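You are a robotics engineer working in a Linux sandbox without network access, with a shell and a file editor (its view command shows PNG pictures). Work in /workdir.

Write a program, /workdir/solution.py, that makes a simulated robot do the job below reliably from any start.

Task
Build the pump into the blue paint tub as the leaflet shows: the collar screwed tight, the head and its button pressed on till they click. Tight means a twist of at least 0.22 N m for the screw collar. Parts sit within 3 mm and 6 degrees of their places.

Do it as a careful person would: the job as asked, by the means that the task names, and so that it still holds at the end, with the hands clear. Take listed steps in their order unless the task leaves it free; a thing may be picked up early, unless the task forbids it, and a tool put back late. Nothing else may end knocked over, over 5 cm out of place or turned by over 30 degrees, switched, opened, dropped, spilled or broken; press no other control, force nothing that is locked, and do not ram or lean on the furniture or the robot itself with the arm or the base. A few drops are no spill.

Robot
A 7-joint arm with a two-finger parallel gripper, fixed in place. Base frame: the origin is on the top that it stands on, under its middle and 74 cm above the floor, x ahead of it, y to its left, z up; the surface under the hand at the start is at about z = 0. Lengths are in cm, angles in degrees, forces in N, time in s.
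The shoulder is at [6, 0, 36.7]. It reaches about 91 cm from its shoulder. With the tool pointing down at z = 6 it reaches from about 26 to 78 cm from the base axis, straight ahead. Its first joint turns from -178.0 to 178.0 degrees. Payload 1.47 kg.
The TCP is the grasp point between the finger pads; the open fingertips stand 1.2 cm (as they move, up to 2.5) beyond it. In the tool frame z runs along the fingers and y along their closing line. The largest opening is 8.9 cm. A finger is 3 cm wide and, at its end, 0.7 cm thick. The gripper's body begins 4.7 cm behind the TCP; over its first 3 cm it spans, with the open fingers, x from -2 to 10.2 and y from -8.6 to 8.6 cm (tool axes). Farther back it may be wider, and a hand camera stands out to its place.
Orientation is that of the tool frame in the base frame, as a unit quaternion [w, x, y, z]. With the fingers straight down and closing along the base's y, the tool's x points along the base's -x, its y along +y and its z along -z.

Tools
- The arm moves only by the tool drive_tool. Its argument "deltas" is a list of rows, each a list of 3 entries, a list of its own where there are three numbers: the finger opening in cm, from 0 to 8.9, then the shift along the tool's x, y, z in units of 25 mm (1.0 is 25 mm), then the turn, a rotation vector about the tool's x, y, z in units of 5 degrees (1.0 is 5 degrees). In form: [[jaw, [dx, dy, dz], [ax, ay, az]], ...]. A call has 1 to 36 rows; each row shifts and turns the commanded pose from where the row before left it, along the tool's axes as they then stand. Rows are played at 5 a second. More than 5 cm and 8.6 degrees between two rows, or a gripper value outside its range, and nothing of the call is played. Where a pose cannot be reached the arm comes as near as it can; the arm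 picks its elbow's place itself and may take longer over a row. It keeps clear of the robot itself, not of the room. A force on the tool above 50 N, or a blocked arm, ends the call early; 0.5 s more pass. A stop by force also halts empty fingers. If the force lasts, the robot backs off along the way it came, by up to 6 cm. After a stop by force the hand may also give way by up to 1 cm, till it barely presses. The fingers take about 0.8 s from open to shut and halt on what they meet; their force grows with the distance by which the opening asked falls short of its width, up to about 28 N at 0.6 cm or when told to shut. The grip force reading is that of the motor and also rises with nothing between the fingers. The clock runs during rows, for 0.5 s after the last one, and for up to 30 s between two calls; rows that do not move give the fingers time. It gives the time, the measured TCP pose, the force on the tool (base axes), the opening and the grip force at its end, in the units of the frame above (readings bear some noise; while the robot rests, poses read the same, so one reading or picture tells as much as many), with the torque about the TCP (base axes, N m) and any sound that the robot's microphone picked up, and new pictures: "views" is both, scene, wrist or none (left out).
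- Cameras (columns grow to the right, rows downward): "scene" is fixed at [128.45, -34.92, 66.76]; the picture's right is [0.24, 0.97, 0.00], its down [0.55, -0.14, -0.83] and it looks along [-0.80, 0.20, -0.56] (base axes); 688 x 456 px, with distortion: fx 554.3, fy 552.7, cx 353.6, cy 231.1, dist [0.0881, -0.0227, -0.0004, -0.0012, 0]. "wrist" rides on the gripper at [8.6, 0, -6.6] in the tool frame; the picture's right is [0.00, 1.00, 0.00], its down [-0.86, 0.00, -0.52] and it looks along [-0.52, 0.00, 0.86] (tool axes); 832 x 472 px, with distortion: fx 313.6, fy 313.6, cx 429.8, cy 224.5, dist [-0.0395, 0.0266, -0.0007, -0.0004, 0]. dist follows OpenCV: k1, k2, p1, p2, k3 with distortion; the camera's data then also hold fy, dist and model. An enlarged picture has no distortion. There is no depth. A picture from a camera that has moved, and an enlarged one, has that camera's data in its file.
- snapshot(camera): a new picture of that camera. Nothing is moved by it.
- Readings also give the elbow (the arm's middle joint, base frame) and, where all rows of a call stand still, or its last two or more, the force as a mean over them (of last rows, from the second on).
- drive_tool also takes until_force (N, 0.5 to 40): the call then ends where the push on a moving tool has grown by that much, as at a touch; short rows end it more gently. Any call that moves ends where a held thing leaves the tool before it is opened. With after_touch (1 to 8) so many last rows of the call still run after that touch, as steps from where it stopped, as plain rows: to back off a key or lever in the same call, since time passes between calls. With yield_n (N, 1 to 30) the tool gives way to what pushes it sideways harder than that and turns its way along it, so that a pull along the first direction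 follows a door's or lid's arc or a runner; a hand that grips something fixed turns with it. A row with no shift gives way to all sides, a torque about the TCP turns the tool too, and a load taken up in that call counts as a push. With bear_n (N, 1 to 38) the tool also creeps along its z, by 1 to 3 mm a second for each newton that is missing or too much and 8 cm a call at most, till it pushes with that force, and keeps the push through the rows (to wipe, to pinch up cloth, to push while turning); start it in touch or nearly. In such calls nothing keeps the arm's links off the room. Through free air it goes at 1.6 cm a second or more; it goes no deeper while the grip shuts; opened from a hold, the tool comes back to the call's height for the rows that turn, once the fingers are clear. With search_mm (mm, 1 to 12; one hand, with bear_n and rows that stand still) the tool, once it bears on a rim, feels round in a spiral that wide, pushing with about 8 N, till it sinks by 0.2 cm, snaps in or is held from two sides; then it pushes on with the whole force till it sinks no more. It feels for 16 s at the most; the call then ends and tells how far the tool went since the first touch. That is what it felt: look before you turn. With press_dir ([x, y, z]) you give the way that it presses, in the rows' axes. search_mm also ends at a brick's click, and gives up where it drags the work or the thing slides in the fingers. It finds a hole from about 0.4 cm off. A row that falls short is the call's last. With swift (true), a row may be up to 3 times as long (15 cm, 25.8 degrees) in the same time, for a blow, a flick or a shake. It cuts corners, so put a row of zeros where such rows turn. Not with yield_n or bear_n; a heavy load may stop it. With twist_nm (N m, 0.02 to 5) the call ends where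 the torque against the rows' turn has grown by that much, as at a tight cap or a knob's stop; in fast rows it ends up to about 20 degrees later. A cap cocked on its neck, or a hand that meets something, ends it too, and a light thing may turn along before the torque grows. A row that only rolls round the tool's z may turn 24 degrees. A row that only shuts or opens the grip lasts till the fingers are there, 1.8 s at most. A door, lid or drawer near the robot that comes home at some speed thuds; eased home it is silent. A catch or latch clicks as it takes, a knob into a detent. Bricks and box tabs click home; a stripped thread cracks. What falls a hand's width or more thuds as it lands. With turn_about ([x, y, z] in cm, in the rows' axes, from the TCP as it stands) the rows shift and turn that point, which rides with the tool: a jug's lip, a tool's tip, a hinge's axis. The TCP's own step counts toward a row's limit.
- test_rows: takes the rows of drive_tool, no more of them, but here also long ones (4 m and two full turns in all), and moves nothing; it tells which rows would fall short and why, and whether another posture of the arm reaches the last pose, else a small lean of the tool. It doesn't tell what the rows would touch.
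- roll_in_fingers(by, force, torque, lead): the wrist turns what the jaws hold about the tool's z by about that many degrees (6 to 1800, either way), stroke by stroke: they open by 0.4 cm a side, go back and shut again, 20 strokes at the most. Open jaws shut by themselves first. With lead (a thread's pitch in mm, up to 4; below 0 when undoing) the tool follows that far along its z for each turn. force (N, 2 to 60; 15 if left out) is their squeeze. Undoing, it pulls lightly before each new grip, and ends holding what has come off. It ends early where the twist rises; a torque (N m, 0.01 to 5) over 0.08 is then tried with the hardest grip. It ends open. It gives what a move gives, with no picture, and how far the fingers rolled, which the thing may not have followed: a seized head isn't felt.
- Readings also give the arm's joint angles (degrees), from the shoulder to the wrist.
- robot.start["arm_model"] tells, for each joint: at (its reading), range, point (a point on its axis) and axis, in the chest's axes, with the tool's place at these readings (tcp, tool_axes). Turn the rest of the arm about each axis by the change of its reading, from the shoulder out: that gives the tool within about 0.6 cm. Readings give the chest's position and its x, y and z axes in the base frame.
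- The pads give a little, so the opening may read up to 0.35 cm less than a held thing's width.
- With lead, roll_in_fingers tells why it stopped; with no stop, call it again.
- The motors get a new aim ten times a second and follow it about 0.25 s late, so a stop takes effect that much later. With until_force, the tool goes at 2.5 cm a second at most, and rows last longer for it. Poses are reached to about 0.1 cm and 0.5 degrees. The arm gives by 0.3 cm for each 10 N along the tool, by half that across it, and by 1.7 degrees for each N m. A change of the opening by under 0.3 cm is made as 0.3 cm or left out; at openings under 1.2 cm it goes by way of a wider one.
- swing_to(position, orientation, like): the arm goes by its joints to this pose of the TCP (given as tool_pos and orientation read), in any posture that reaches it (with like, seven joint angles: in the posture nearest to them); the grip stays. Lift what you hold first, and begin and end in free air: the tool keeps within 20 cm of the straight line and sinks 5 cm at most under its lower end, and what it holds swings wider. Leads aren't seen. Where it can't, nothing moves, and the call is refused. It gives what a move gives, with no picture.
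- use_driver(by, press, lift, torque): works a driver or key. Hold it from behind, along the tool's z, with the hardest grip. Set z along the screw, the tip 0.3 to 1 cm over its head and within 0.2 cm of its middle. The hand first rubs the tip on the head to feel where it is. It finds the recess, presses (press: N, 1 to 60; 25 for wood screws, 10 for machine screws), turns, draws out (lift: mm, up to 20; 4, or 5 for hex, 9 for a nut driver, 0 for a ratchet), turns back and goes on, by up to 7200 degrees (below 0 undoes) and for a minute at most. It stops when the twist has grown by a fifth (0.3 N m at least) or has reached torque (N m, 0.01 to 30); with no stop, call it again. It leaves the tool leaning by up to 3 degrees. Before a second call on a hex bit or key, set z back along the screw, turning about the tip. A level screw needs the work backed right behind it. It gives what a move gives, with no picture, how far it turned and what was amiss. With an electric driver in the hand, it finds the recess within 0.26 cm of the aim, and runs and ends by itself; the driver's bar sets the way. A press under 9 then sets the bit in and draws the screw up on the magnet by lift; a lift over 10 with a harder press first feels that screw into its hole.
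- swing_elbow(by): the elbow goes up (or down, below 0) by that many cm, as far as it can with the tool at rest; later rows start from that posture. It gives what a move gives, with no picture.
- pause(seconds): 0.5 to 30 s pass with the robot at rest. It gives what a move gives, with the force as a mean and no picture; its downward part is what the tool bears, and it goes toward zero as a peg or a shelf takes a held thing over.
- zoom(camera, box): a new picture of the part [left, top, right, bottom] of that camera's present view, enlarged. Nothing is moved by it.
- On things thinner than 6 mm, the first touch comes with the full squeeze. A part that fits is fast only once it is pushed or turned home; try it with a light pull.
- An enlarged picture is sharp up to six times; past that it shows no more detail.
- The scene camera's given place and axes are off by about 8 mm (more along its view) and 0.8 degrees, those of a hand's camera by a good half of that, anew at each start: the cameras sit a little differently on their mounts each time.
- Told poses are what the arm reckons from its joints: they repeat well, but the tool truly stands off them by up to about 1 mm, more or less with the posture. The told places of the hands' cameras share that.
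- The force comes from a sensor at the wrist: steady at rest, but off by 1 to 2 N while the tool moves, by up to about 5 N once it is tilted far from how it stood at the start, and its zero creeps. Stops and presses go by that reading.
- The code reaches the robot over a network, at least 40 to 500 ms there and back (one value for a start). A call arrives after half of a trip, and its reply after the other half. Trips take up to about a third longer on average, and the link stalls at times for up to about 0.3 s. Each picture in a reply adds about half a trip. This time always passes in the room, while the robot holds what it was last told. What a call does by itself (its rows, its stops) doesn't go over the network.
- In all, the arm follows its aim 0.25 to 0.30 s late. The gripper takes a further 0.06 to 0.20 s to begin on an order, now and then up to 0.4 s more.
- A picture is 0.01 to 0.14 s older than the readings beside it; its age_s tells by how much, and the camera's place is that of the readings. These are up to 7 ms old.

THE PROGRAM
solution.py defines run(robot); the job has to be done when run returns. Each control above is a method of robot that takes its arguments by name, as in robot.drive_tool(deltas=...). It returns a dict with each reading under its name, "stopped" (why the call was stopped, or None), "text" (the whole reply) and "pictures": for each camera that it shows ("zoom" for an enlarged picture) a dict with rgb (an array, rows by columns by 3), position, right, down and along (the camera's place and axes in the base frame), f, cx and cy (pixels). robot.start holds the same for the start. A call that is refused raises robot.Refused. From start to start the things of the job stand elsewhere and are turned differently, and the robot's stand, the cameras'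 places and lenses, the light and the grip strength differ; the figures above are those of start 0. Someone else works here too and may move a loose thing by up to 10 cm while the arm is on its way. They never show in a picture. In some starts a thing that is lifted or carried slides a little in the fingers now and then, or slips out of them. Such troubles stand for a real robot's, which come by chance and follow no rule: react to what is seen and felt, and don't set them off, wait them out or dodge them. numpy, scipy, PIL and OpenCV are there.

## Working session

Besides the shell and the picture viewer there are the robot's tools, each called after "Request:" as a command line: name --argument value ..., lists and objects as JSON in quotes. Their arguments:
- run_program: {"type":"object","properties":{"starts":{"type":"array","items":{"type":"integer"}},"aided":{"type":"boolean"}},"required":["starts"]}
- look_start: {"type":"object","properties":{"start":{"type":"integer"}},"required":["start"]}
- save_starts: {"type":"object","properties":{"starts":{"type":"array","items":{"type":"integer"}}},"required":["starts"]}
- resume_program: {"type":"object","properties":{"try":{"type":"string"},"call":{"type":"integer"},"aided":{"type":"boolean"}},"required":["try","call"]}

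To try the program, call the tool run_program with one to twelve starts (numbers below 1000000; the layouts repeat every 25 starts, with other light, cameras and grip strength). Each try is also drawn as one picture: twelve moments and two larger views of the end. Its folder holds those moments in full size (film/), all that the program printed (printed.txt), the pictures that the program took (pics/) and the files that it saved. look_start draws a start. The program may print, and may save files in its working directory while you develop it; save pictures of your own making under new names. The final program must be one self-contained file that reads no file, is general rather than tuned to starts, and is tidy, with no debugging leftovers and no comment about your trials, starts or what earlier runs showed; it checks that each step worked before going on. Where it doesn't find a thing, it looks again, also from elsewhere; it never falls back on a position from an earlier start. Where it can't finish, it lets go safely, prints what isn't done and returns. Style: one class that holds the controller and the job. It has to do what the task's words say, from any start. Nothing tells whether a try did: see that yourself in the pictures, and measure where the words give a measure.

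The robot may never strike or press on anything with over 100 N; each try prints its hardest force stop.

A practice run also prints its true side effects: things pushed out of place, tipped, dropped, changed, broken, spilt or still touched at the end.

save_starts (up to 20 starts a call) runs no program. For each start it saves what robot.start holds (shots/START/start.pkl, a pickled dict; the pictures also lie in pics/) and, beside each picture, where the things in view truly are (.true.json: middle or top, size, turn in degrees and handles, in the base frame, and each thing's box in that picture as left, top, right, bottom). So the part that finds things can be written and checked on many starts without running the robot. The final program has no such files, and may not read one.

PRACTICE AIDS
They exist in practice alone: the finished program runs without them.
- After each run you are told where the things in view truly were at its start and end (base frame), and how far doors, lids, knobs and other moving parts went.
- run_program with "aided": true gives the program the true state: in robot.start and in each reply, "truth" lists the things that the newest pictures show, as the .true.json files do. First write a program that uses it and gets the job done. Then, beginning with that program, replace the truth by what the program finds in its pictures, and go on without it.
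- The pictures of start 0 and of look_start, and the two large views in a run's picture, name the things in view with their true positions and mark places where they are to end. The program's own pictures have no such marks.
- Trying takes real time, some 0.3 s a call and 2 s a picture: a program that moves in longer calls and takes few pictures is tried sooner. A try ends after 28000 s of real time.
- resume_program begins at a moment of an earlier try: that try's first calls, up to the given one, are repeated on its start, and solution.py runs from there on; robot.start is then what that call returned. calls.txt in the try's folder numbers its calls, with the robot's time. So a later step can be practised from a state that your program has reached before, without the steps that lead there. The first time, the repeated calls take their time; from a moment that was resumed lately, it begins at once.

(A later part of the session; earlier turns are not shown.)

```bash
cat /tmp/bash_jobs.1000/6634a3424c8e/rc 2>/dev/null; echo; cat /tmp/a.txt; echo ------; cat /tmp/b.txt; ls -la /workdir /workdir/dev
```

```text
0

0 LEAF 0.18 e12.2 a79.0 -> 0.20 e14.96 a79.5 t1.1|tub NONE|wel 0.78+0.37/1.10|peg 0.77+0.41/1.16|bar 0.86+0.46/0.95|hea 0.82+0.53/1.12|col 0.91+0.45/1.23|!!bus 0.83+0.46/1.29 e0.9 a52|pis 0.91+0.58/0.85|sle 0.86+0.53/1.32|but 0.84+0.42/1.24|spr 0.71+0.70/1.14|bal 0.57+0.67/0.89 66
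1 LEAF 0.55 e2.4 a-1.0 -> 1.15 e0.14 a-0.0 t0.7|tub 0.66+0.84/0.00|wel 0.86+0.52/1.23|peg 0.87+0.32/1.18|!!bar 0.88+0.58/1.46 e0.2 a169|hea 0.82+0.53/1.10|col 0.77+0.56/1.15|!!bus 0.85+0.39/1.24 e0.8 a54|pis 0.91+0.50/1.10|!!sle 0.80+0.53/1.33 e0.3 a90|but 0.86+0.63/1.26|spr 0.89+0.64/1.32|bal 0.60+0.61/1.05 65
2 LEAF 0.39 e2.7 a-0.0 -> 1.26 e0.13 a0.5 t0.8|tub 0.66+0.67/0.00|wel 0.84+0.57/1.31|peg 0.71+0.52/1.17|bar 0.84+0.71/0.93|hea 0.86+0.73/1.37|col 0.79+0.96/1.51|bus 0.83+0.63/1.28|pis 0.94+0.71/0.98|sle 0.87+0.70/1.19|but 0.80+0.92/1.37|spr 0.90+0.63/1.08|bal 0.63+0.65/0.75 61
3 LEAF 0.37 e2.6 a2.0 -> 1.19 e0.27 a0.0 t0.7|tub 0.80+0.68/0.00|wel 0.86+0.54/1.29|!!peg 0.76+0.48/1.24 e0.2 a180|bar 0.87+0.71/1.04|hea 0.86+0.66/1.15|col 0.93+0.59/1.35|bus 0.82+0.43/1.24|pis 0.90+0.54/1.15|sle 0.89+0.57/1.30|but 0.87+0.47/1.29|spr 0.89+0.72/1.27|bal 0.72+0.56/0.95 64
4 LEAF 0.40 e0.5 a-3.0 -> 1.37 e0.34 a-0.0 t0.8|tub 0.67+0.41/0.00|wel 0.84+0.56/1.31|peg 0.77+0.66/1.38|bar 0.83+0.84/0.92|hea 0.84+0.79/1.23|col 0.94+0.92/1.57|bus 0.82+0.82/1.32|pis 0.87+0.69/1.07|sle 0.91+0.88/1.34|but 0.89+0.78/1.45|spr 0.76+0.84/1.02|bal 0.51+0.66/1.12 69
5 LEAF 0.74 e2.2 a-0.0 -> 1.27 e0.28 a-0.5 t0.8|tub 0.53+0.66/0.00|wel 0.85+0.43/1.20|!!peg 0.75+0.56/1.31 e0.2 a180|bar 0.85+0.66/0.95|hea 0.83+0.69/1.13|col 0.95+0.55/1.31|bus 0.83+0.74/1.43|pis 0.90+0.76/1.27|sle 0.88+0.94/1.34|but 0.86+0.60/1.22|spr 0.94+0.61/1.36|bal 0.64+0.52/0.83 61
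6 LEAF 0.54 e2.1 a0.0 -> 1.11 e0.19 a-0.5 t0.8|tub 0.73+0.73/0.00|wel 0.85+0.55/1.29|peg 0.77+0.50/1.24|bar 0.88+0.53/0.85|hea 0.85+0.60/1.11|col 0.94+0.95/1.56|bus 0.78+0.70/1.25|pis 0.87+0.78/1.22|sle 0.90+0.57/1.29|but 0.86+0.71/1.37|spr 0.85+0.70/1.15|bal 0.55+0.60/0.83 65
7 LEAF 0.67 e1.3 a-0.0 -> 1.01 e0.13 a-0.0 t0.8|tub 0.66+0.87/0.00|wel 0.86+0.52/1.23|peg 0.80+0.35/1.14|bar 0.85+0.49/1.03|hea 0.85+0.55/1.16|col 0.94+0.97/1.60|bus 0.83+0.50/1.23|pis 0.88+0.67/1.16|sle 0.91+0.70/1.28|but 0.87+0.57/1.33|spr 0.91+0.61/1.31|bal 0.71+0.60/0.84 71
8 LEAF 0.66 e0.7 a-0.0 -> 1.21 e0.12 a0.5 t0.9|tub 0.63+0.84/0.00|wel 0.73+0.46/1.10|!!peg 0.72+0.41/1.13 e0.1 a180|bar 0.85+0.84/0.90|hea 0.87+0.74/1.20|col 0.94+0.82/1.50|bus 0.82+0.82/1.39|pis 0.92+0.76/1.19|sle 0.89+0.75/1.20|but 0.85+0.79/1.36|spr 0.81+0.55/1.16|bal 0.62+0.54/1.07 72
9 LEAF 0.39 e0.6 a2.0 -> 1.11 e0.19 a0.0 t0.8|tub 0.72+0.50/0.00|wel 0.85+0.48/1.23|peg 0.76+0.47/1.21|bar 0.84+0.66/1.02|hea 0.87+0.57/1.13|col 0.93+0.60/1.37|bus 0.81+0.61/1.23|pis 0.91+0.58/1.03|sle 0.86+0.72/1.20|but 0.86+0.56/1.29|spr 0.83+0.70/1.00|bal 0.87+0.66/1.01 70
------
10 LEAF 0.32 e5.2 a1.0 -> 0.62 e0.92 a2.5 t1.0|!!tub 0.44+0.64/1.08 e3.5 a0|wel 0.79+0.33/1.09|peg 0.76+0.33/1.00|bar 0.83+0.37/0.94|hea 0.88+0.54/1.04|col 0.93+0.41/1.27|bus 0.84+0.48/1.26|pis 0.93+0.40/1.15|sle 0.87+0.40/1.12|but 0.27+0.43/0.66|!!spr 0.88+0.49/1.37 e2.2 a91|bal 0.68+0.54/0.91 68
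11 LEAF 0.45 e0.8 a-0.0 -> 1.09 e0.31 a-0.0 t0.7|tub 0.46+0.76/0.00|wel 0.79+0.50/1.19|peg 0.83+0.50/1.31|bar 0.90+0.75/1.13|hea 0.86+0.51/1.06|col 0.92+0.57/1.31|bus 0.81+0.51/1.30|pis 0.87+0.72/0.98|sle 0.88+0.49/1.24|but 0.87+0.61/1.33|spr 0.81+0.63/0.90|!!bal 0.64+0.79/1.44 e22.7 a0 60
12 LEAF 0.58 e2.7 a-2.0 -> 1.18 e0.19 a0.5 t0.7|tub 0.68+0.23/0.00|wel 0.80+0.56/1.24|peg 0.76+0.57/1.23|bar 0.84+0.72/0.97|hea 0.87+0.60/1.22|col 0.94+0.74/1.42|bus 0.81+0.85/1.32|pis 0.88+0.69/1.05|sle 0.89+0.81/1.24|but 0.85+0.79/1.44|spr 0.75+0.76/0.93|bal 0.61+0.62/0.94 62
13 LEAF 0.55 e1.7 a-0.0 -> 1.12 e0.14 a-0.0 t0.7|tub 0.54+0.65/0.00|wel 0.78+0.42/1.15|!!peg 0.76+0.38/1.14 e0.3 a180|bar 0.89+0.46/1.04|hea 0.87+0.45/1.05|col 0.92+0.64/1.34|bus 0.85+0.76/1.24|pis 0.83+0.50/1.03|sle 0.89+0.56/1.21|but 0.86+0.59/1.16|spr 0.77+0.65/1.00|bal 0.81+0.47/0.85 64
14 LEAF 0.65 e0.8 a-1.0 -> 1.19 e0.33 a0.5 t0.8|tub 0.62+0.78/0.00|wel 0.84+0.51/1.23|peg 0.77+0.46/1.23|bar 0.87+0.54/0.81|hea 0.83+0.63/0.64|col 0.94+0.73/1.43|bus 0.83+0.54/1.24|pis 0.94+0.53/0.97|sle 0.89+0.63/1.16|but 0.87+0.60/1.27|spr 0.85+0.71/1.21|bal 0.66+0.56/0.78 71
15 LEAF 0.64 e1.0 a0.0 -> 1.38 e0.19 a0.0 t0.8|tub 0.62+0.80/0.00|wel 0.79+0.57/1.24|peg 0.86+0.61/1.40|bar 0.84+0.83/1.00|hea 0.85+0.83/1.28|col 0.94+0.92/1.55|bus 0.83+0.89/1.33|pis 0.90+0.85/1.38|sle 0.88+0.92/1.29|but 0.89+0.77/1.48|spr 0.86+0.81/1.20|bal 0.60+0.76/0.80 71
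16 LEAF 0.34 e4.6 a2.0 -> 1.11 e0.17 a0.5 t0.8|tub 0.79+0.25/0.00|wel 0.83+0.49/1.19|peg 0.73+0.37/1.08|bar 0.86+0.73/1.05|hea 0.87+0.64/1.20|col 0.94+0.50/1.28|!!bus 0.82+0.48/1.30 e0.9 a53|pis 0.83+0.62/0.92|sle 0.89+0.42/1.17|but 0.86+0.55/1.29|spr 0.90+0.48/1.29|bal 0.61+0.69/0.76 71
17 LEAF 0.38 e3.7 a3.0 -> 1.03 e0.06 a0.5 t0.8|tub 0.84+0.71/0.00|wel 0.79+0.39/1.14|peg 0.77+0.52/1.25|bar 0.87+0.83/1.18|hea 0.86+0.64/1.18|col 0.82+0.76/1.36|bus 0.83+0.47/1.27|pis 0.78+0.50/1.05|sle 0.87+0.73/1.21|but 0.85+0.62/1.26|spr 0.87+0.59/1.04|bal 0.65+0.46/0.90 74
18 LEAF 0.44 e4.6 a1.0 -> 1.13 e0.11 a0.5 t0.9|tub 0.65+0.63/0.00|wel 0.87+0.55/1.31|peg 0.75+0.49/1.23|bar 0.88+0.57/0.90|hea 0.87+0.63/1.40|col 0.94+0.83/1.51|bus 0.85+0.60/1.19|pis 0.90+0.71/1.23|sle 0.88+0.64/1.23|but 0.85+0.57/1.29|spr 0.84+0.63/0.95|bal 0.57+0.35/0.73 67
19 LEAF 0.59 e1.9 a0.0 -> 1.04 e0.30 a0.0 t0.8|tub 0.68+0.66/0.00|wel 0.87+0.55/1.27|peg 0.76+0.61/1.31|bar 0.83+0.85/1.03|hea 0.86+0.79/1.24|col 0.96+0.91/1.60|bus 0.82+0.81/1.37|pis 0.97+0.71/0.96|sle 0.89+0.82/1.24|but 0.88+0.68/1.42|spr 0.85+0.73/1.28|bal 0.59+0.88/0.94 72
/workdir:
total 40
drwxr-xr-x  8 agent agent 4096 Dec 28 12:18 .
drwxr-xr-x 22 root  root  4096 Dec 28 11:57 ..
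drwxr-xr-x  3 agent agent 4096 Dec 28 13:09 dev
drwxr-xr-x  2 agent agent 4096 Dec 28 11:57 pics
drwxr-xr-x 32 agent agent 4096 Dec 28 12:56 runs
drwxr-xr-x 22 agent agent 4096 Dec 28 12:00 shots
-rw-r--r--  1 agent agent 2867 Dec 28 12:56 solution.py
drwxr-xr-x  3 agent agent 4096 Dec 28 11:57 start0
drwxr-xr-x  2 agent agent 4096 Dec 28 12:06 viz

/workdir/dev:
total 232
drwxr-xr-x 3 agent agent  4096 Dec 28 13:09 .
drwxr-xr-x 8 agent agent  4096 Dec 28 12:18 ..
drwxr-xr-x 2 agent agent  4096 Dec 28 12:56 __pycache__
-rw-r--r-- 1 agent agent  1781 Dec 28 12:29 aid.py
-rw-r--r-- 1 agent agent   235 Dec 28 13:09 build.py
-rw-r--r-- 1 agent agent   914 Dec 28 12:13 d1.py
-rw-r--r-- 1 agent agent  2267 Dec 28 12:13 d2.py
-rw-r--r-- 1 agent agent  2616 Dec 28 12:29 e1.py
-rw-r--r-- 1 agent agent   728 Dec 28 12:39 e2.py
-rw-r--r-- 1 agent agent   810 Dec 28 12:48 e3.py
-rw-r--r-- 1 agent agent  2867 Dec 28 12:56 e4.py
-rw-r--r-- 1 agent agent  4763 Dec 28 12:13 fit0.py
-rw-r--r-- 1 agent agent   941 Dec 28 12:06 gv.py
-rw-r--r-- 1 agent agent   714 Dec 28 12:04 kin0.py
-rw-r--r-- 1 agent agent  3611 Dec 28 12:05 lib.py
-rw-r--r-- 1 agent agent   951 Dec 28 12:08 mont.py
-rw-r--r-- 1 agent agent  6602 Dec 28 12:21 mounts.pkl
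-rw-r--r-- 1 agent agent  1348 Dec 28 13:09 ov.py
-rw-r--r-- 1 agent agent   404 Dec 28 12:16 p0_head.py
-rw-r--r-- 1 agent agent  1956 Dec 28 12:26 p1_geo.py
-rw-r--r-- 1 agent agent  5418 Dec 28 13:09 p2_shapes.py
-rw-r--r-- 1 agent agent   653 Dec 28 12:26 p3_class.py
-rw-r--r-- 1 agent agent  9033 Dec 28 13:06 p4_arm.py
-rw-r--r-- 1 agent agent 13210 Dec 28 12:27 p5_see.py
-rw-r--r-- 1 agent agent  8867 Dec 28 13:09 p5_spot.py
-rw-r--r-- 1 agent agent  3170 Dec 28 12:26 p6_plan.py
-rw-r--r-- 1 agent agent 42711 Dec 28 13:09 pump.py
-rw-r--r-- 1 agent agent  1204 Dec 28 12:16 survey0.py
-rw-r--r-- 1 agent agent   120 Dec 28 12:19 sv.py
-rw-r--r-- 1 agent agent   870 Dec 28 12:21 t1.py
-rw-r--r-- 1 agent agent   595 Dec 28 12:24 t2.py
-rw-r--r-- 1 agent agent   989 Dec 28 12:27 t3.py
-rw-r--r-- 1 agent agent  1021 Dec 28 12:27 t4.py
-rw-r--r-- 1 agent agent   991 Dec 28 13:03 t5.py
-rw-r--r-- 1 agent agent  1954 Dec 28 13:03 t6.py
-rw-r--r-- 1 agent agent   871 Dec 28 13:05 t7.py
-rw-r--r-- 1 agent agent  1598 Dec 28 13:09 t8.py
-rw-r--r-- 1 agent agent   556 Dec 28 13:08 t9.py
```

```bash
cd /workdir/dev; cat build.py; for f in p0_head.py p1_geo.py p2_shapes.py p3_class.py; do echo "#### $f"; cat $f; done
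```

```text
import glob, os
src=''.join(open(f).read() for f in sorted(glob.glob('/workdir/dev/p[0-9]*_*.py')))
if not os.path.exists('/workdir/dev/pump.py') or open('/workdir/dev/pump.py').read()!=src: open('/workdir/dev/pump.py','w').write(src)
#### p0_head.py
"""Builds the paint pump into the blue tub, in the order of the leaflet.

Lengths are in cm, angles in degrees and forces in N. A pose is a 4 x 4 matrix in the base frame.
A part's own frame has its origin under its middle and its z along its axis, upward as it is built in.
"""
import itertools

import cv2
import numpy as np
from scipy.spatial.transform import Rotation

UP = np.array([0.0, 0.0, 1.0])
#### p1_geo.py


def unit(v):
    return v / np.maximum(np.linalg.norm(v, axis=-1, keepdims=True), 1e-12)


def pose(shift=(0, 0, 0), turn=(0, 0, 0)):
    """The pose (or poses) that turns by a rotation vector (degrees) and then shifts."""
    shift, turn = np.broadcast_arrays(np.asarray(shift, float), np.asarray(turn, float))
    matrix = np.tile(np.eye(4), shift.shape[:-1] + (1, 1))
    matrix[..., :3, :3] = Rotation.from_rotvec(np.radians(turn).reshape(-1, 3)).as_matrix().reshape(*turn.shape, 3)
    matrix[..., :3, 3] = shift
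    return matrix


def spin(angle):
    return pose(turn=np.multiply.outer(angle, UP))


def raised(frame, height):
    return pose(np.multiply.outer(height, UP)) @ frame


def moved(frame, points):
    """Points of a frame (or of many frames) in the outer frame."""
    return points @ np.swapaxes(frame[..., :3, :3], -1, -2) + frame[..., None, :3, 3]


def turn_between(first, second):
    """The rotation vector (degrees, outer axes) that takes the first frame's axes to the second's."""
    change = second[..., :3, :3] @ np.swapaxes(first[..., :3, :3], -1, -2)
    return np.degrees(Rotation.from_matrix(change).as_rotvec())


def heading(vector):
    return np.degrees(np.arctan2(vector[..., 1], vector[..., 0]))


def lean_of(frame):
    """The angle between a frame's z and the vertical."""
    return np.degrees(np.arccos(np.clip(frame[..., 2, 2], -1, 1)))


def wrapped(angle):
    return (angle + 180) % 360 - 180


def level(angle):
    return np.stack([np.cos(np.radians(angle)), np.sin(np.radians(angle)), 0.0 * angle], -1)


def hand_frame(yaw, tilt, place=(0, 0, 0)):
    """The tool pointing down with its camera toward yaw; a tilt above 0 lifts the camera's side."""
    return pose(place) @ spin(yaw) @ pose(turn=np.multiply.outer(tilt, [0, -1, 0])) @ pose(turn=(180, 0, 0))


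def fingertip(opening):
    """How far the fingertips stand beyond the TCP."""
    return np.sqrt(30.25 - (opening / 2 - 0.9) ** 2) - 2.99
#### p2_shapes.py


def lathe(profile, frame=None, smooth=()):
    """A solid of revolution from its (radius, height) outline; smooth lists corners that show no edge."""
    profile = np.array(profile, float)
    size = np.round((profile.max(0) + [1, 2]) / GRAIN).astype(int)
    inside = np.zeros(size[::-1], np.uint8)
    cv2.fillPoly(inside, [np.round((profile + [0, 1]) / GRAIN * 16).astype(np.int32)], 1, shift=4)
    depth = cv2.distanceTransform(1 - inside, cv2.DIST_L2, 5) - cv2.distanceTransform(inside, cv2.DIST_L2, 5)
    return dict(profile=profile, smooth=smooth, depth=depth * GRAIN, frame=pose() if frame is None else frame)


def rod(radius, length, frame):
    return lathe([(0, 0), (radius, 0), (radius, length), (0, length)], frame)


def prism(section, half):
    """A convex (y, z) outline, counterclockwise, drawn out from x = -half to half."""
    section = np.array(section, float)
    side = unit(np.roll(section, -1, 0) - section)
    return dict(section=section, half=half, normals=side[:, ::-1] * [1, -1], frame=pose())


def slab(half, y_from, y_to, z_from, z_to):
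    return prism([(y_from, z_from), (y_to, z_from), (y_to, z_to), (y_from, z_to)], half)


def tube(outer, inner, length, y):
    return lathe([(0, 0), (outer, 0), (outer, length), (inner, length), (inner, 0.1), (0, 0.1)], pose((0, y, PLATE)))


GRAIN = 0.025
PLATE = 0.8
ON_PEG = 3.95
SHAPES = {
    "tub": [lathe([(0, 0), (7, 0), (7, 11.2), (6.4, 12.3), (2.15, 13.2), (2.15, 15), (1.65, 15), (1.65, 2), (0, 2)],
                  smooth=(1, 4, 7))],
    "barrel": [lathe([(0, 0), (0.48, 0), (0.6, 0.25), (0.6, 4.45), (1.1, 4.95), (1.1, 6.05), (1.45, 6.65),
                      (1.45, 13.48), (2.1, 13.48), (2.1, 13.9), (1.38, 13.9), (1.2, 13.7), (1.2, 6.9), (0, 6.9)],
                     smooth=(2, 12))],
    "ball": [lathe([(0.65 * np.sin(a), 0.65 - 0.65 * np.cos(a)) for a in np.linspace(0, np.pi, 13)])],
    "spring": [lathe([(0.82, 0), (1.02, 0), (1.02, 3.92), (0.82, 3.92), (0.82, 0)], smooth=(0, 4))],
    "piston": [lathe([(0, 0), (0.95, 0), (1.1, 0.15), (1.1, 1.45), (0.6, 1.45), (0.6, 8.35), (0.45, 8.53), (0, 8.53)],
                     smooth=(1, 4, 5))],
    "bush": [lathe([(0.65, 0), (0.97, 0), (1.14, 0.25), (1.14, 1.2), (1.85, 1.2), (1.85, 2), (0.65, 2), (0.65, 0)],
                   smooth=(2, 7))],
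    "collar": [lathe([(2.25, 0), (2.7, 0), (2.7, 3), (0.74, 3), (0.74, 2.7), (2.25, 2.7), (2.25, 0)],
                     smooth=(4, 5, 6))],
    "sleeve": [lathe([(0.67, 0), (1.2, 0), (1.2, 2.6), (0.67, 2.6), (0.67, 0)], smooth=(4,))],
    "head": [lathe([(0, 1.4), (0.65, 1.4), (0.65, 0), (1.2, 0), (1.2, 1.8), (1.9, 1.8), (1.9, 3.6), (1.02, 3.6),
                    (1.02, 2.9), (0, 2.9)], smooth=(1,)),
             rod(0.5, 5.2, pose((1.8, 0, 2.65), (0, 91, 0))), rod(0.48, 1.5, pose((7.0, 0, 2.5), (0, 145, 0)))],
    "button": [lathe([(0, 0), (0.95, 0), (0.95, 0.7), (1.5, 0.7), (1.5, 1.41), (1.2, 1.7), (0, 1.7)])],
    "well rack": [slab(3.5, -11.5, 11.5, 0, PLATE), tube(1.15, 0.7, 4.0, 8), tube(1.7, 1.25, 1.2, 0),
                  tube(0.9, 0.4, 0.7, -8)],
    "peg rack": [slab(3.5, -11.5, 11.5, 0, PLATE), rod(0.55, 4.5, pose((0, 8, PLATE))),
                 rod(0.55, 1.2, pose((0, 0, PLATE))), rod(0.75, 1.2, pose((0, -8, PLATE)))],
    "leaflet": [prism([(-9.65, 0.3), (-9.15, 0), (5.9, 26.2), (5.4, 26.5)], 21), slab(21, -9, 9.65, 0, 0.3)],
    "wall": [slab(150, 9.65, 60, -1, 150)],
    "stand": [slab(14.5, -15, 21.5, 7, 10), rod(12, 7, pose()), rod(3.5, 90, pose((-10, 16.6, 10)))],
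}
RACKS = ("well rack", "peg rack")
STEPS = ("barrel", "ball", "spring", "piston", "bush", "collar", "sleeve", "head", "button")
# For each part: its width where it is gripped, the heights between which it has that width, and the heights
# between which the fingers have to stay for it to go into its place.
GRIPS = {
    "barrel": (2.9, (6.65, 13.48), (8.0, 13.3)),
    "ball": (1.3, (0.55, 0.75), (0.0, 99)),
    "spring": (2.04, (0, 3.92), (1.6, 99)),
    "piston": (1.2, (1.45, 8.35), (4.0, 99)),
    "bush": (3.7, (1.2, 2.0), (0.8, 99)),
    "collar": (5.4, (0, 3.0), (0.8, 99)),
    "sleeve": (2.4, (0, 2.6), (0.5, 99)),
    "head": (3.8, (1.8, 3.6), (1.0, 99)),
    "button": (3.0, (0.7, 1.41), (0.5, 99)),
}
# Colours as ranges of red and of blue against green, and of lightness: logarithms, with the table's wood as zero.
COLOURS = {
    "wood": ((-0.09, 0.1), (-0.17, 0.14), (-1, 1)),
    "white": ((-0.34, -0.08), (0.2, 0.58), (-0.15, 3)),
    "paper": ((-0.4, -0.05), (0.2, 0.7), (-0.6, 3)),
    "grey": ((-0.34, -0.1), (0.25, 0.62), (-0.7, 0.15)),
    "black": ((-0.4, 0.15), (-0.2, 0.65), (-6, -0.55)),
    "steel": ((-0.32, -0.04), (0.12, 0.55), (-6, 3)),
    "blue": ((-3, -0.1), (0.65, 4), (-6, 3)),
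    "red": ((0.4, 4), (-2, 2), (-6, 3)),
    "yellow": ((-0.15, 0.25), (-5, -0.3), (-1, 3)),
    "green": ((-1.5, -0.42), (0.05, 0.6), (-2, 3)),
}
# For each thing: its colour, its thickness, and the angles of its axis from the vertical at which it can rest.
LOOKS = {
    "tub": ("blue", 12, (0,)), "well rack": ("green", 7, (0,)), "peg rack": ("green", 7, (0,)),
    "barrel": ("white", 2.9, (84.6,)), "head": ("white", 3.8, (0,)), "collar": ("black", 5, (0, 90, 180)),
    "bush": ("grey", 3.5, (0, 53, 180)), "piston": ("yellow", 1.6, (0, 94)), "sleeve": ("red", 2.4, (0, 90)),
    "button": ("blue", 2.8, (0, 180)), "spring": ("steel", 2.2, (0, 90)), "ball": ("steel", 1.3, (0,)),
}
#### p3_class.py


class Setback(Exception):
    """A step went wrong in a way that a new look and a new attempt may mend."""


class PumpBuilder:
    """Finds the parts, moves the arm and builds the pump."""

    def __init__(self, robot):
        self.robot = robot
        self.mounts = {"wrist": pose(), "scene": pose()}
        self.things = {"stand": pose()}
        self.held = None
        self.hold = pose()
        self.model = {key: np.array(value, float) for key, value in robot.start["arm_model"].items()}
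        self.chest = pose(robot.start["chest position"])
        self.note(robot.start)
        self.opening = min(self.reading["gripper_width"], 8.9)
```

```bash
cd /workdir/dev; for f in p4_arm.py p6_plan.py; do echo "#### $f"; cat $f; done
```

```text
#### p4_arm.py

    # The arm's geometry

    def chain(self, angles):
        """For sets of joint angles: the tool's pose, and a point on each joint's axis and that axis."""
        frame = np.tile(self.chest, (len(angles), 1, 1))
        points, axes = [], []
        for point, axis, change in zip(self.model["point"], unit(self.model["axis"]), (angles - self.model["at"]).T):
            points.append(frame[:, :3, :3] @ point + frame[:, :3, 3])
            axes.append(frame[:, :3, :3] @ axis)
            frame = frame @ pose(point, np.outer(change, axis)) @ pose(-point)
        tool = pose(self.model["tcp"])
        tool[:3, :3] = Rotation.from_matrix(self.model["tool_axes"].T).as_matrix()
        return frame @ tool, np.stack(points, 1), np.stack(axes, 1)

    def postures(self, frames, seed=None):
        """Joint angles for tool poses, with the elbow up, and for each a cost that is infinite if out of reach."""
        low, high = (self.model["range"] + [8, -8]).T
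        low[3] = 34
        if seed is None:
            swivel = heading(frames[:, :3, 3] - 25 * frames[:, :3, 2] - self.model["point"][0])
            roll = wrapped(swivel - heading(frames[:, :3, 1]) - 90)
            seed = np.c_[swivel, np.tile([20, 0, 100, 0, 60], (len(frames), 1)), roll]
        angles = np.broadcast_to(seed, (len(frames), 7)).astype(float)
        for _ in range(16):
            tool, points, axes = self.chain(angles)
            miss = np.c_[frames[:, :3, 3] - tool[:, :3, 3], 0.4 * turn_between(tool, frames)]
            effect = np.concatenate([np.radians(np.cross(axes, tool[:, None, :3, 3] - points)), 0.4 * axes], 2)
            back = np.clip(angles, low, high) - angles
            stiffness = np.where(back != 0, 1.0, 2e-4)
            stiffness[:, 2], back[:, 2] = 2e-4, -angles[:, 2]
            system = effect @ np.swapaxes(effect, 1, 2) + stiffness[:, None] * np.eye(7)
            step = np.linalg.solve(system, effect @ miss[..., None] + (stiffness * back)[..., None])[..., 0]
            angles = angles + step / np.maximum(1, abs(step).max(1, keepdims=True) / 25)
        reached = (np.linalg.norm(miss, axis=1) < 0.3) & np.all((angles > low - 3) & (angles < high + 3), 1)
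        strain = (np.maximum(0, 1 - np.minimum(angles - low, high - angles) / 25) ** 2).sum(1)
        strain += (angles[:, 2] / 40) ** 2 + 0.3 * (angles[:, 4] / 90) ** 2 + 0.2 * (angles[:, 6] / 180) ** 2
        return angles, np.where(reached, strain, np.inf)

    @staticmethod
    def hand_spheres(opening):
        """Spheres (x, y, z, radius in the tool frame) that fill the fingers, the gripper and its camera."""
        tip, half = fingertip(opening), opening / 2
        pivot, root = np.array([3.5, -9.1]), np.array([half + 2.6, tip - 6.1])
        knuckle = pivot + 0.6 * (root - pivot) + 1.2 * unit(root - pivot)[::-1] * [1, -1]
        side = [(x, half + 0.35, tip - 0.35, 0.35) for x in (-1.15, -0.4, 0.4, 1.15)]
        side += [(x, half + 0.65, tip - back, 0.65) for x in (-0.85, 0, 0.85) for back in (1.2, 2.2, 3.2)]
        side += [(0, half + 1.3, tip - 4.7, 1.3), (0, *(root + [0.2, -0.6]), 1.5), (0, *knuckle, 1.7),
                 (0, 3, -7.8, 2.9), (0, 1.7, -11.5, 4.1), (-4.2, 1, -10.6, 2.6), (0, 4.5, -17, 3.3)]
        body = [(0, 0, -7.4, 2.7), (9.4, 0, -7.8, 2.9), (6, 0, -11, 2.4), (0, 0, -17, 5.2), (0, 0, -24, 6)]
        return np.vstack([side, np.array(side) * [1, -1, 1, 1], body])

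    def shape_of(self, name):
        return self.placed(SHAPES[name], self.things[name])

    def room(self, centres, radii, skip=(), things=None):
        """For each set of spheres, the least gap to the table and the things on it (8 cm at the most)."""
        gap = np.minimum(centres[..., 2] - radii, 8.0)
        gap[(gap > 0.1) & (gap < 1.5)] = 1.5
        for name, frame in (things or self.things).items():
            if name not in skip and name != self.held:
                centre, size = self.middle(SHAPES[name])
                local = (centres - frame[:3, 3]) @ frame[:3, :3]
                near = np.linalg.norm(local - centre, axis=-1) - size - radii < gap
                reach = np.broadcast_to(radii, gap.shape)[near] + (0.4 if name in ("leaflet", "wall", "stand") else 0)
                gap[near] = np.minimum(gap[near], self.distance(SHAPES[name], local[near]) - reach)
        return gap.min(-1)

    def hand_room(self, frames, opening, skip=(), things=None):
        spheres = self.hand_spheres(opening)
        return self.room(moved(frames, spheres[:, :3]), spheres[:, 3], skip, things)

    def arm_room(self, angles):
        points = self.chain(angles)[1]
        centres = [points[:, 3], points[:, 6]] + [points[:, 3] + k * (points[:, 4] - points[:, 3]) for k in (0.3, 0.6, 0.8, 1)]
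        return self.room(np.stack(centres, 1), 7.0, skip=("stand",))

    def part_room(self, name, frames, skip=()):
        """The gap between a part at these poses and all else."""
        rings = [self.skin(piece, 8) for piece in SHAPES[name]]
        points = np.vstack([np.vstack([ring, (ring[1:] + ring[:-1]) / 2]).reshape(-1, 3) for ring in rings])
        return self.room(moved(frames, points), 0.0, (name, *skip))

    def path_room(self, angles):
        frames = self.chain(angles)[0]
        gap = np.minimum(self.hand_room(frames, self.opening), self.arm_room(angles))
        return np.minimum(gap, self.part_room(self.held, frames @ self.hold)) if self.held else gap

    # Moving

    def note(self, reply):
        self.reading = reply
        self.angles = np.array(reply["joint angles"], float)
        self.tool = pose(reply["tool_pos"])
        self.tool[:3, :3] = Rotation.from_quat(np.roll(reply["orientation"], -1)).as_matrix()
        return reply

    def rows_to(self, target, speed):
        shift, turn = target[:3, 3] - self.tool[:3, 3], turn_between(self.tool, target)
        count = int(np.ceil(max(np.linalg.norm(shift) / (speed / 5), np.linalg.norm(turn) / 6, 0.1)))
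        axes = (pose(turn=np.outer(np.arange(count) / count, turn)) @ self.tool)[:, :3, :3]
        return [[self.opening, (shift @ now / count / 2.5).tolist(), (turn @ now / count / 5).tolist()] for now in axes]

    def glide(self, target, speed=10, **stops):
        """Moves the tool in a straight line at a speed (cm/s); tells whether something stopped it."""
        rows = self.rows_to(target, speed)
        for first in range(0, len(rows), 36):
            if self.note(self.robot.drive_tool(deltas=rows[first:first + 36], **stops))["stopped"]:
                return True
        return False

    def settle(self, target):
        """Takes up what is left between the tool and a pose."""
        for _ in range(3):
            off = np.linalg.norm(target[:3, 3] - self.tool[:3, 3]), np.linalg.norm(turn_between(self.tool, target))
            if off[0] < 0.04 and off[1] < 0.3 or self.glide(target):
                return

    def set_fingers(self, opening):
        self.opening = float(np.clip(opening, 0, 8.9))
        self.note(self.robot.drive_tool(deltas=[[self.opening, [0, 0, 0], [0, 0, 0]]] * 2))

    def route(self, goal):
        """Postures on a clear way to a posture: straight by the joints, or with the arm raised in between."""
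        def lifted(angles, by):
            return angles + by * np.array([0, -1, 0, 0, 0, np.cos(np.radians(angles[4])), 0])

        ends = self.path_room(np.array([self.angles, goal])) - 0.2
        tips = self.chain(np.array([self.angles, goal]))[0][:, :3, 3]
        for first, second in sorted(itertools.product((0, 10, 22, 38), repeat=2), key=sum):
            stops = [lifted(angles, by) for angles, by in ((self.angles, first), (goal, second)) if by] + [goal]
            path = np.vstack([np.linspace(a, b, int(abs(b - a).max() / 2.5) + 3)
                              for a, b in zip([self.angles] + stops, stops)])
            apart = np.linalg.norm(self.chain(path)[0][:, None, :3, 3] - tips, axis=2)
            if np.all(self.path_room(path) > np.minimum(2.5, (ends + 0.1 * apart).min(1))):
                return stops
        return None

    def travel(self, target, goal):
        """Swings the arm through free air to a pose, in the posture goal."""
        stops = self.route(goal)
        if stops is None:
            raise Setback("no clear way for the arm")
        legs = [np.linspace(a, b, int(abs(b - a)[:6].max() / 70) + 2)[1:] for a, b in zip([self.angles] + stops, stops)]
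        path = np.vstack(legs)
        for angles, frame in zip(path, [*self.chain(path)[0][:-1], target]):
            turn = np.roll(Rotation.from_matrix(frame[:3, :3]).as_quat(), 1)
            try:
                self.note(self.robot.swing_to(position=frame[:3, 3].tolist(), orientation=turn.tolist(),
                                              like=angles.tolist()))
            except self.robot.Refused as refusal:
                raise Setback(f"the arm refused a move ({refusal})") from refusal
            if self.reading["stopped"]:
                raise Setback(f"the arm was stopped on its way ({self.reading['stopped']})")
#### p6_plan.py

    # Planning grips

    @staticmethod
    def pad_places(name, lean, limits):
        """For a lean of the tool on a part: places of the tool in the part's frame, and how well each grips."""
        width, (bottom, top), _ = GRIPS[name]
        tip, turn = fingertip(width), hand_frame(0, lean)[:3, :3]
        out, up = np.meshgrid(np.arange(-1.5, 1.51, 0.1), np.arange(bottom - 1.5, top + 1.5, 0.05))
        places = np.c_[out.ravel(), 0 * out.ravel(), up.ravel()] - turn[:, 2] * (tip - 1)
        line = np.outer(np.linspace(bottom, top, 15), UP)
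        x, _, z = np.moveaxis((line - places[:, None]) @ turn, 2, 0)
        inset = np.minimum(1.5 - abs(x), 1.85 - abs(z - tip + 2))
        contact = (np.clip(inset, 0, 0.5) / 0.5).mean(1) * (top - bottom)
        merit = contact / min(top - bottom, 2.2)
        merit = np.minimum(merit, 0.9 + 0.1 * merit) + 0.03 * inset.max(1).clip(0, 1.5)
        corners = places[:, None] + np.array([[-1.5, 0, tip], [1.5, 0, tip], [-1.5, 0, -2], [1.5, 0, -2]]) @ turn.T
        rim = np.stack([(np.array([side, 0, limits[1]]) - places) @ turn for side in np.linspace(-1.6, 1.6, 5)], 1)
        clear = ~np.any((abs(rim[..., 0]) < 1.5) & (rim[..., 2] < tip), 1) | (limits[1] > 50)
        good = (corners[..., 2].min(1) >= limits[0]) & clear & (merit > 0.25)
        merit += 0.01 * places[:, 2] * (1 if limits[1] < 50 else -1)
        return places[good], corners[good], merit[good]

    def grips(self, name, leans, limits):
        """Ways to grip a part where it lies: the tool in the part's frame, the lean and the merit."""
        part, found = self.things[name], []
        for lean in leans:
            places, corners, merit = self.pad_places(name, lean, limits)
            for angle in np.arange(0, 360, 15):
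                around = part @ spin(angle)
                if not len(places) or abs(around[2, 1]) > 0.2 or (around @ hand_frame(0, lean))[2, 2] > -0.4:
                    continue
                lowest = (corners @ around[2, :3]).min(1) + around[2, 3]
                options = [np.where(lowest > floor + 0.15, merit, -1) for floor in (0, PLATE)]
                for best in {option.argmax() for option in options if option.max() > 0}:
                    found.append((spin(angle) @ hand_frame(0, lean, places[best]), lean, merit[best]))
        return [np.array(column) for column in zip(*found)]

    def rate(self, frames, opening, rise, skip=(), things=None):
        """For tool poses that are entered from rise above: the posture up there, and a cost (infinite if unfit)."""
        gap = np.min([self.hand_room(raised(frames, rise * k), opening, skip, things) for k in (0, 0.1, 0.25, 0.5, 1)], 0)
        cost = np.where(gap > 0.1, 0.25 / (gap.clip(0.1, 1.5)), np.inf)
        angles, free = np.zeros((len(frames), 7)), np.isfinite(cost)
        if free.any():
            below, strain = self.postures(frames[free])
            angles[free], more = self.postures(raised(frames[free], rise), below)
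            clear = np.minimum(self.arm_room(below), self.arm_room(angles[free])) > 0.5
            cost[free] += np.where(clear, np.maximum(strain, more), np.inf)
        return angles, cost
```

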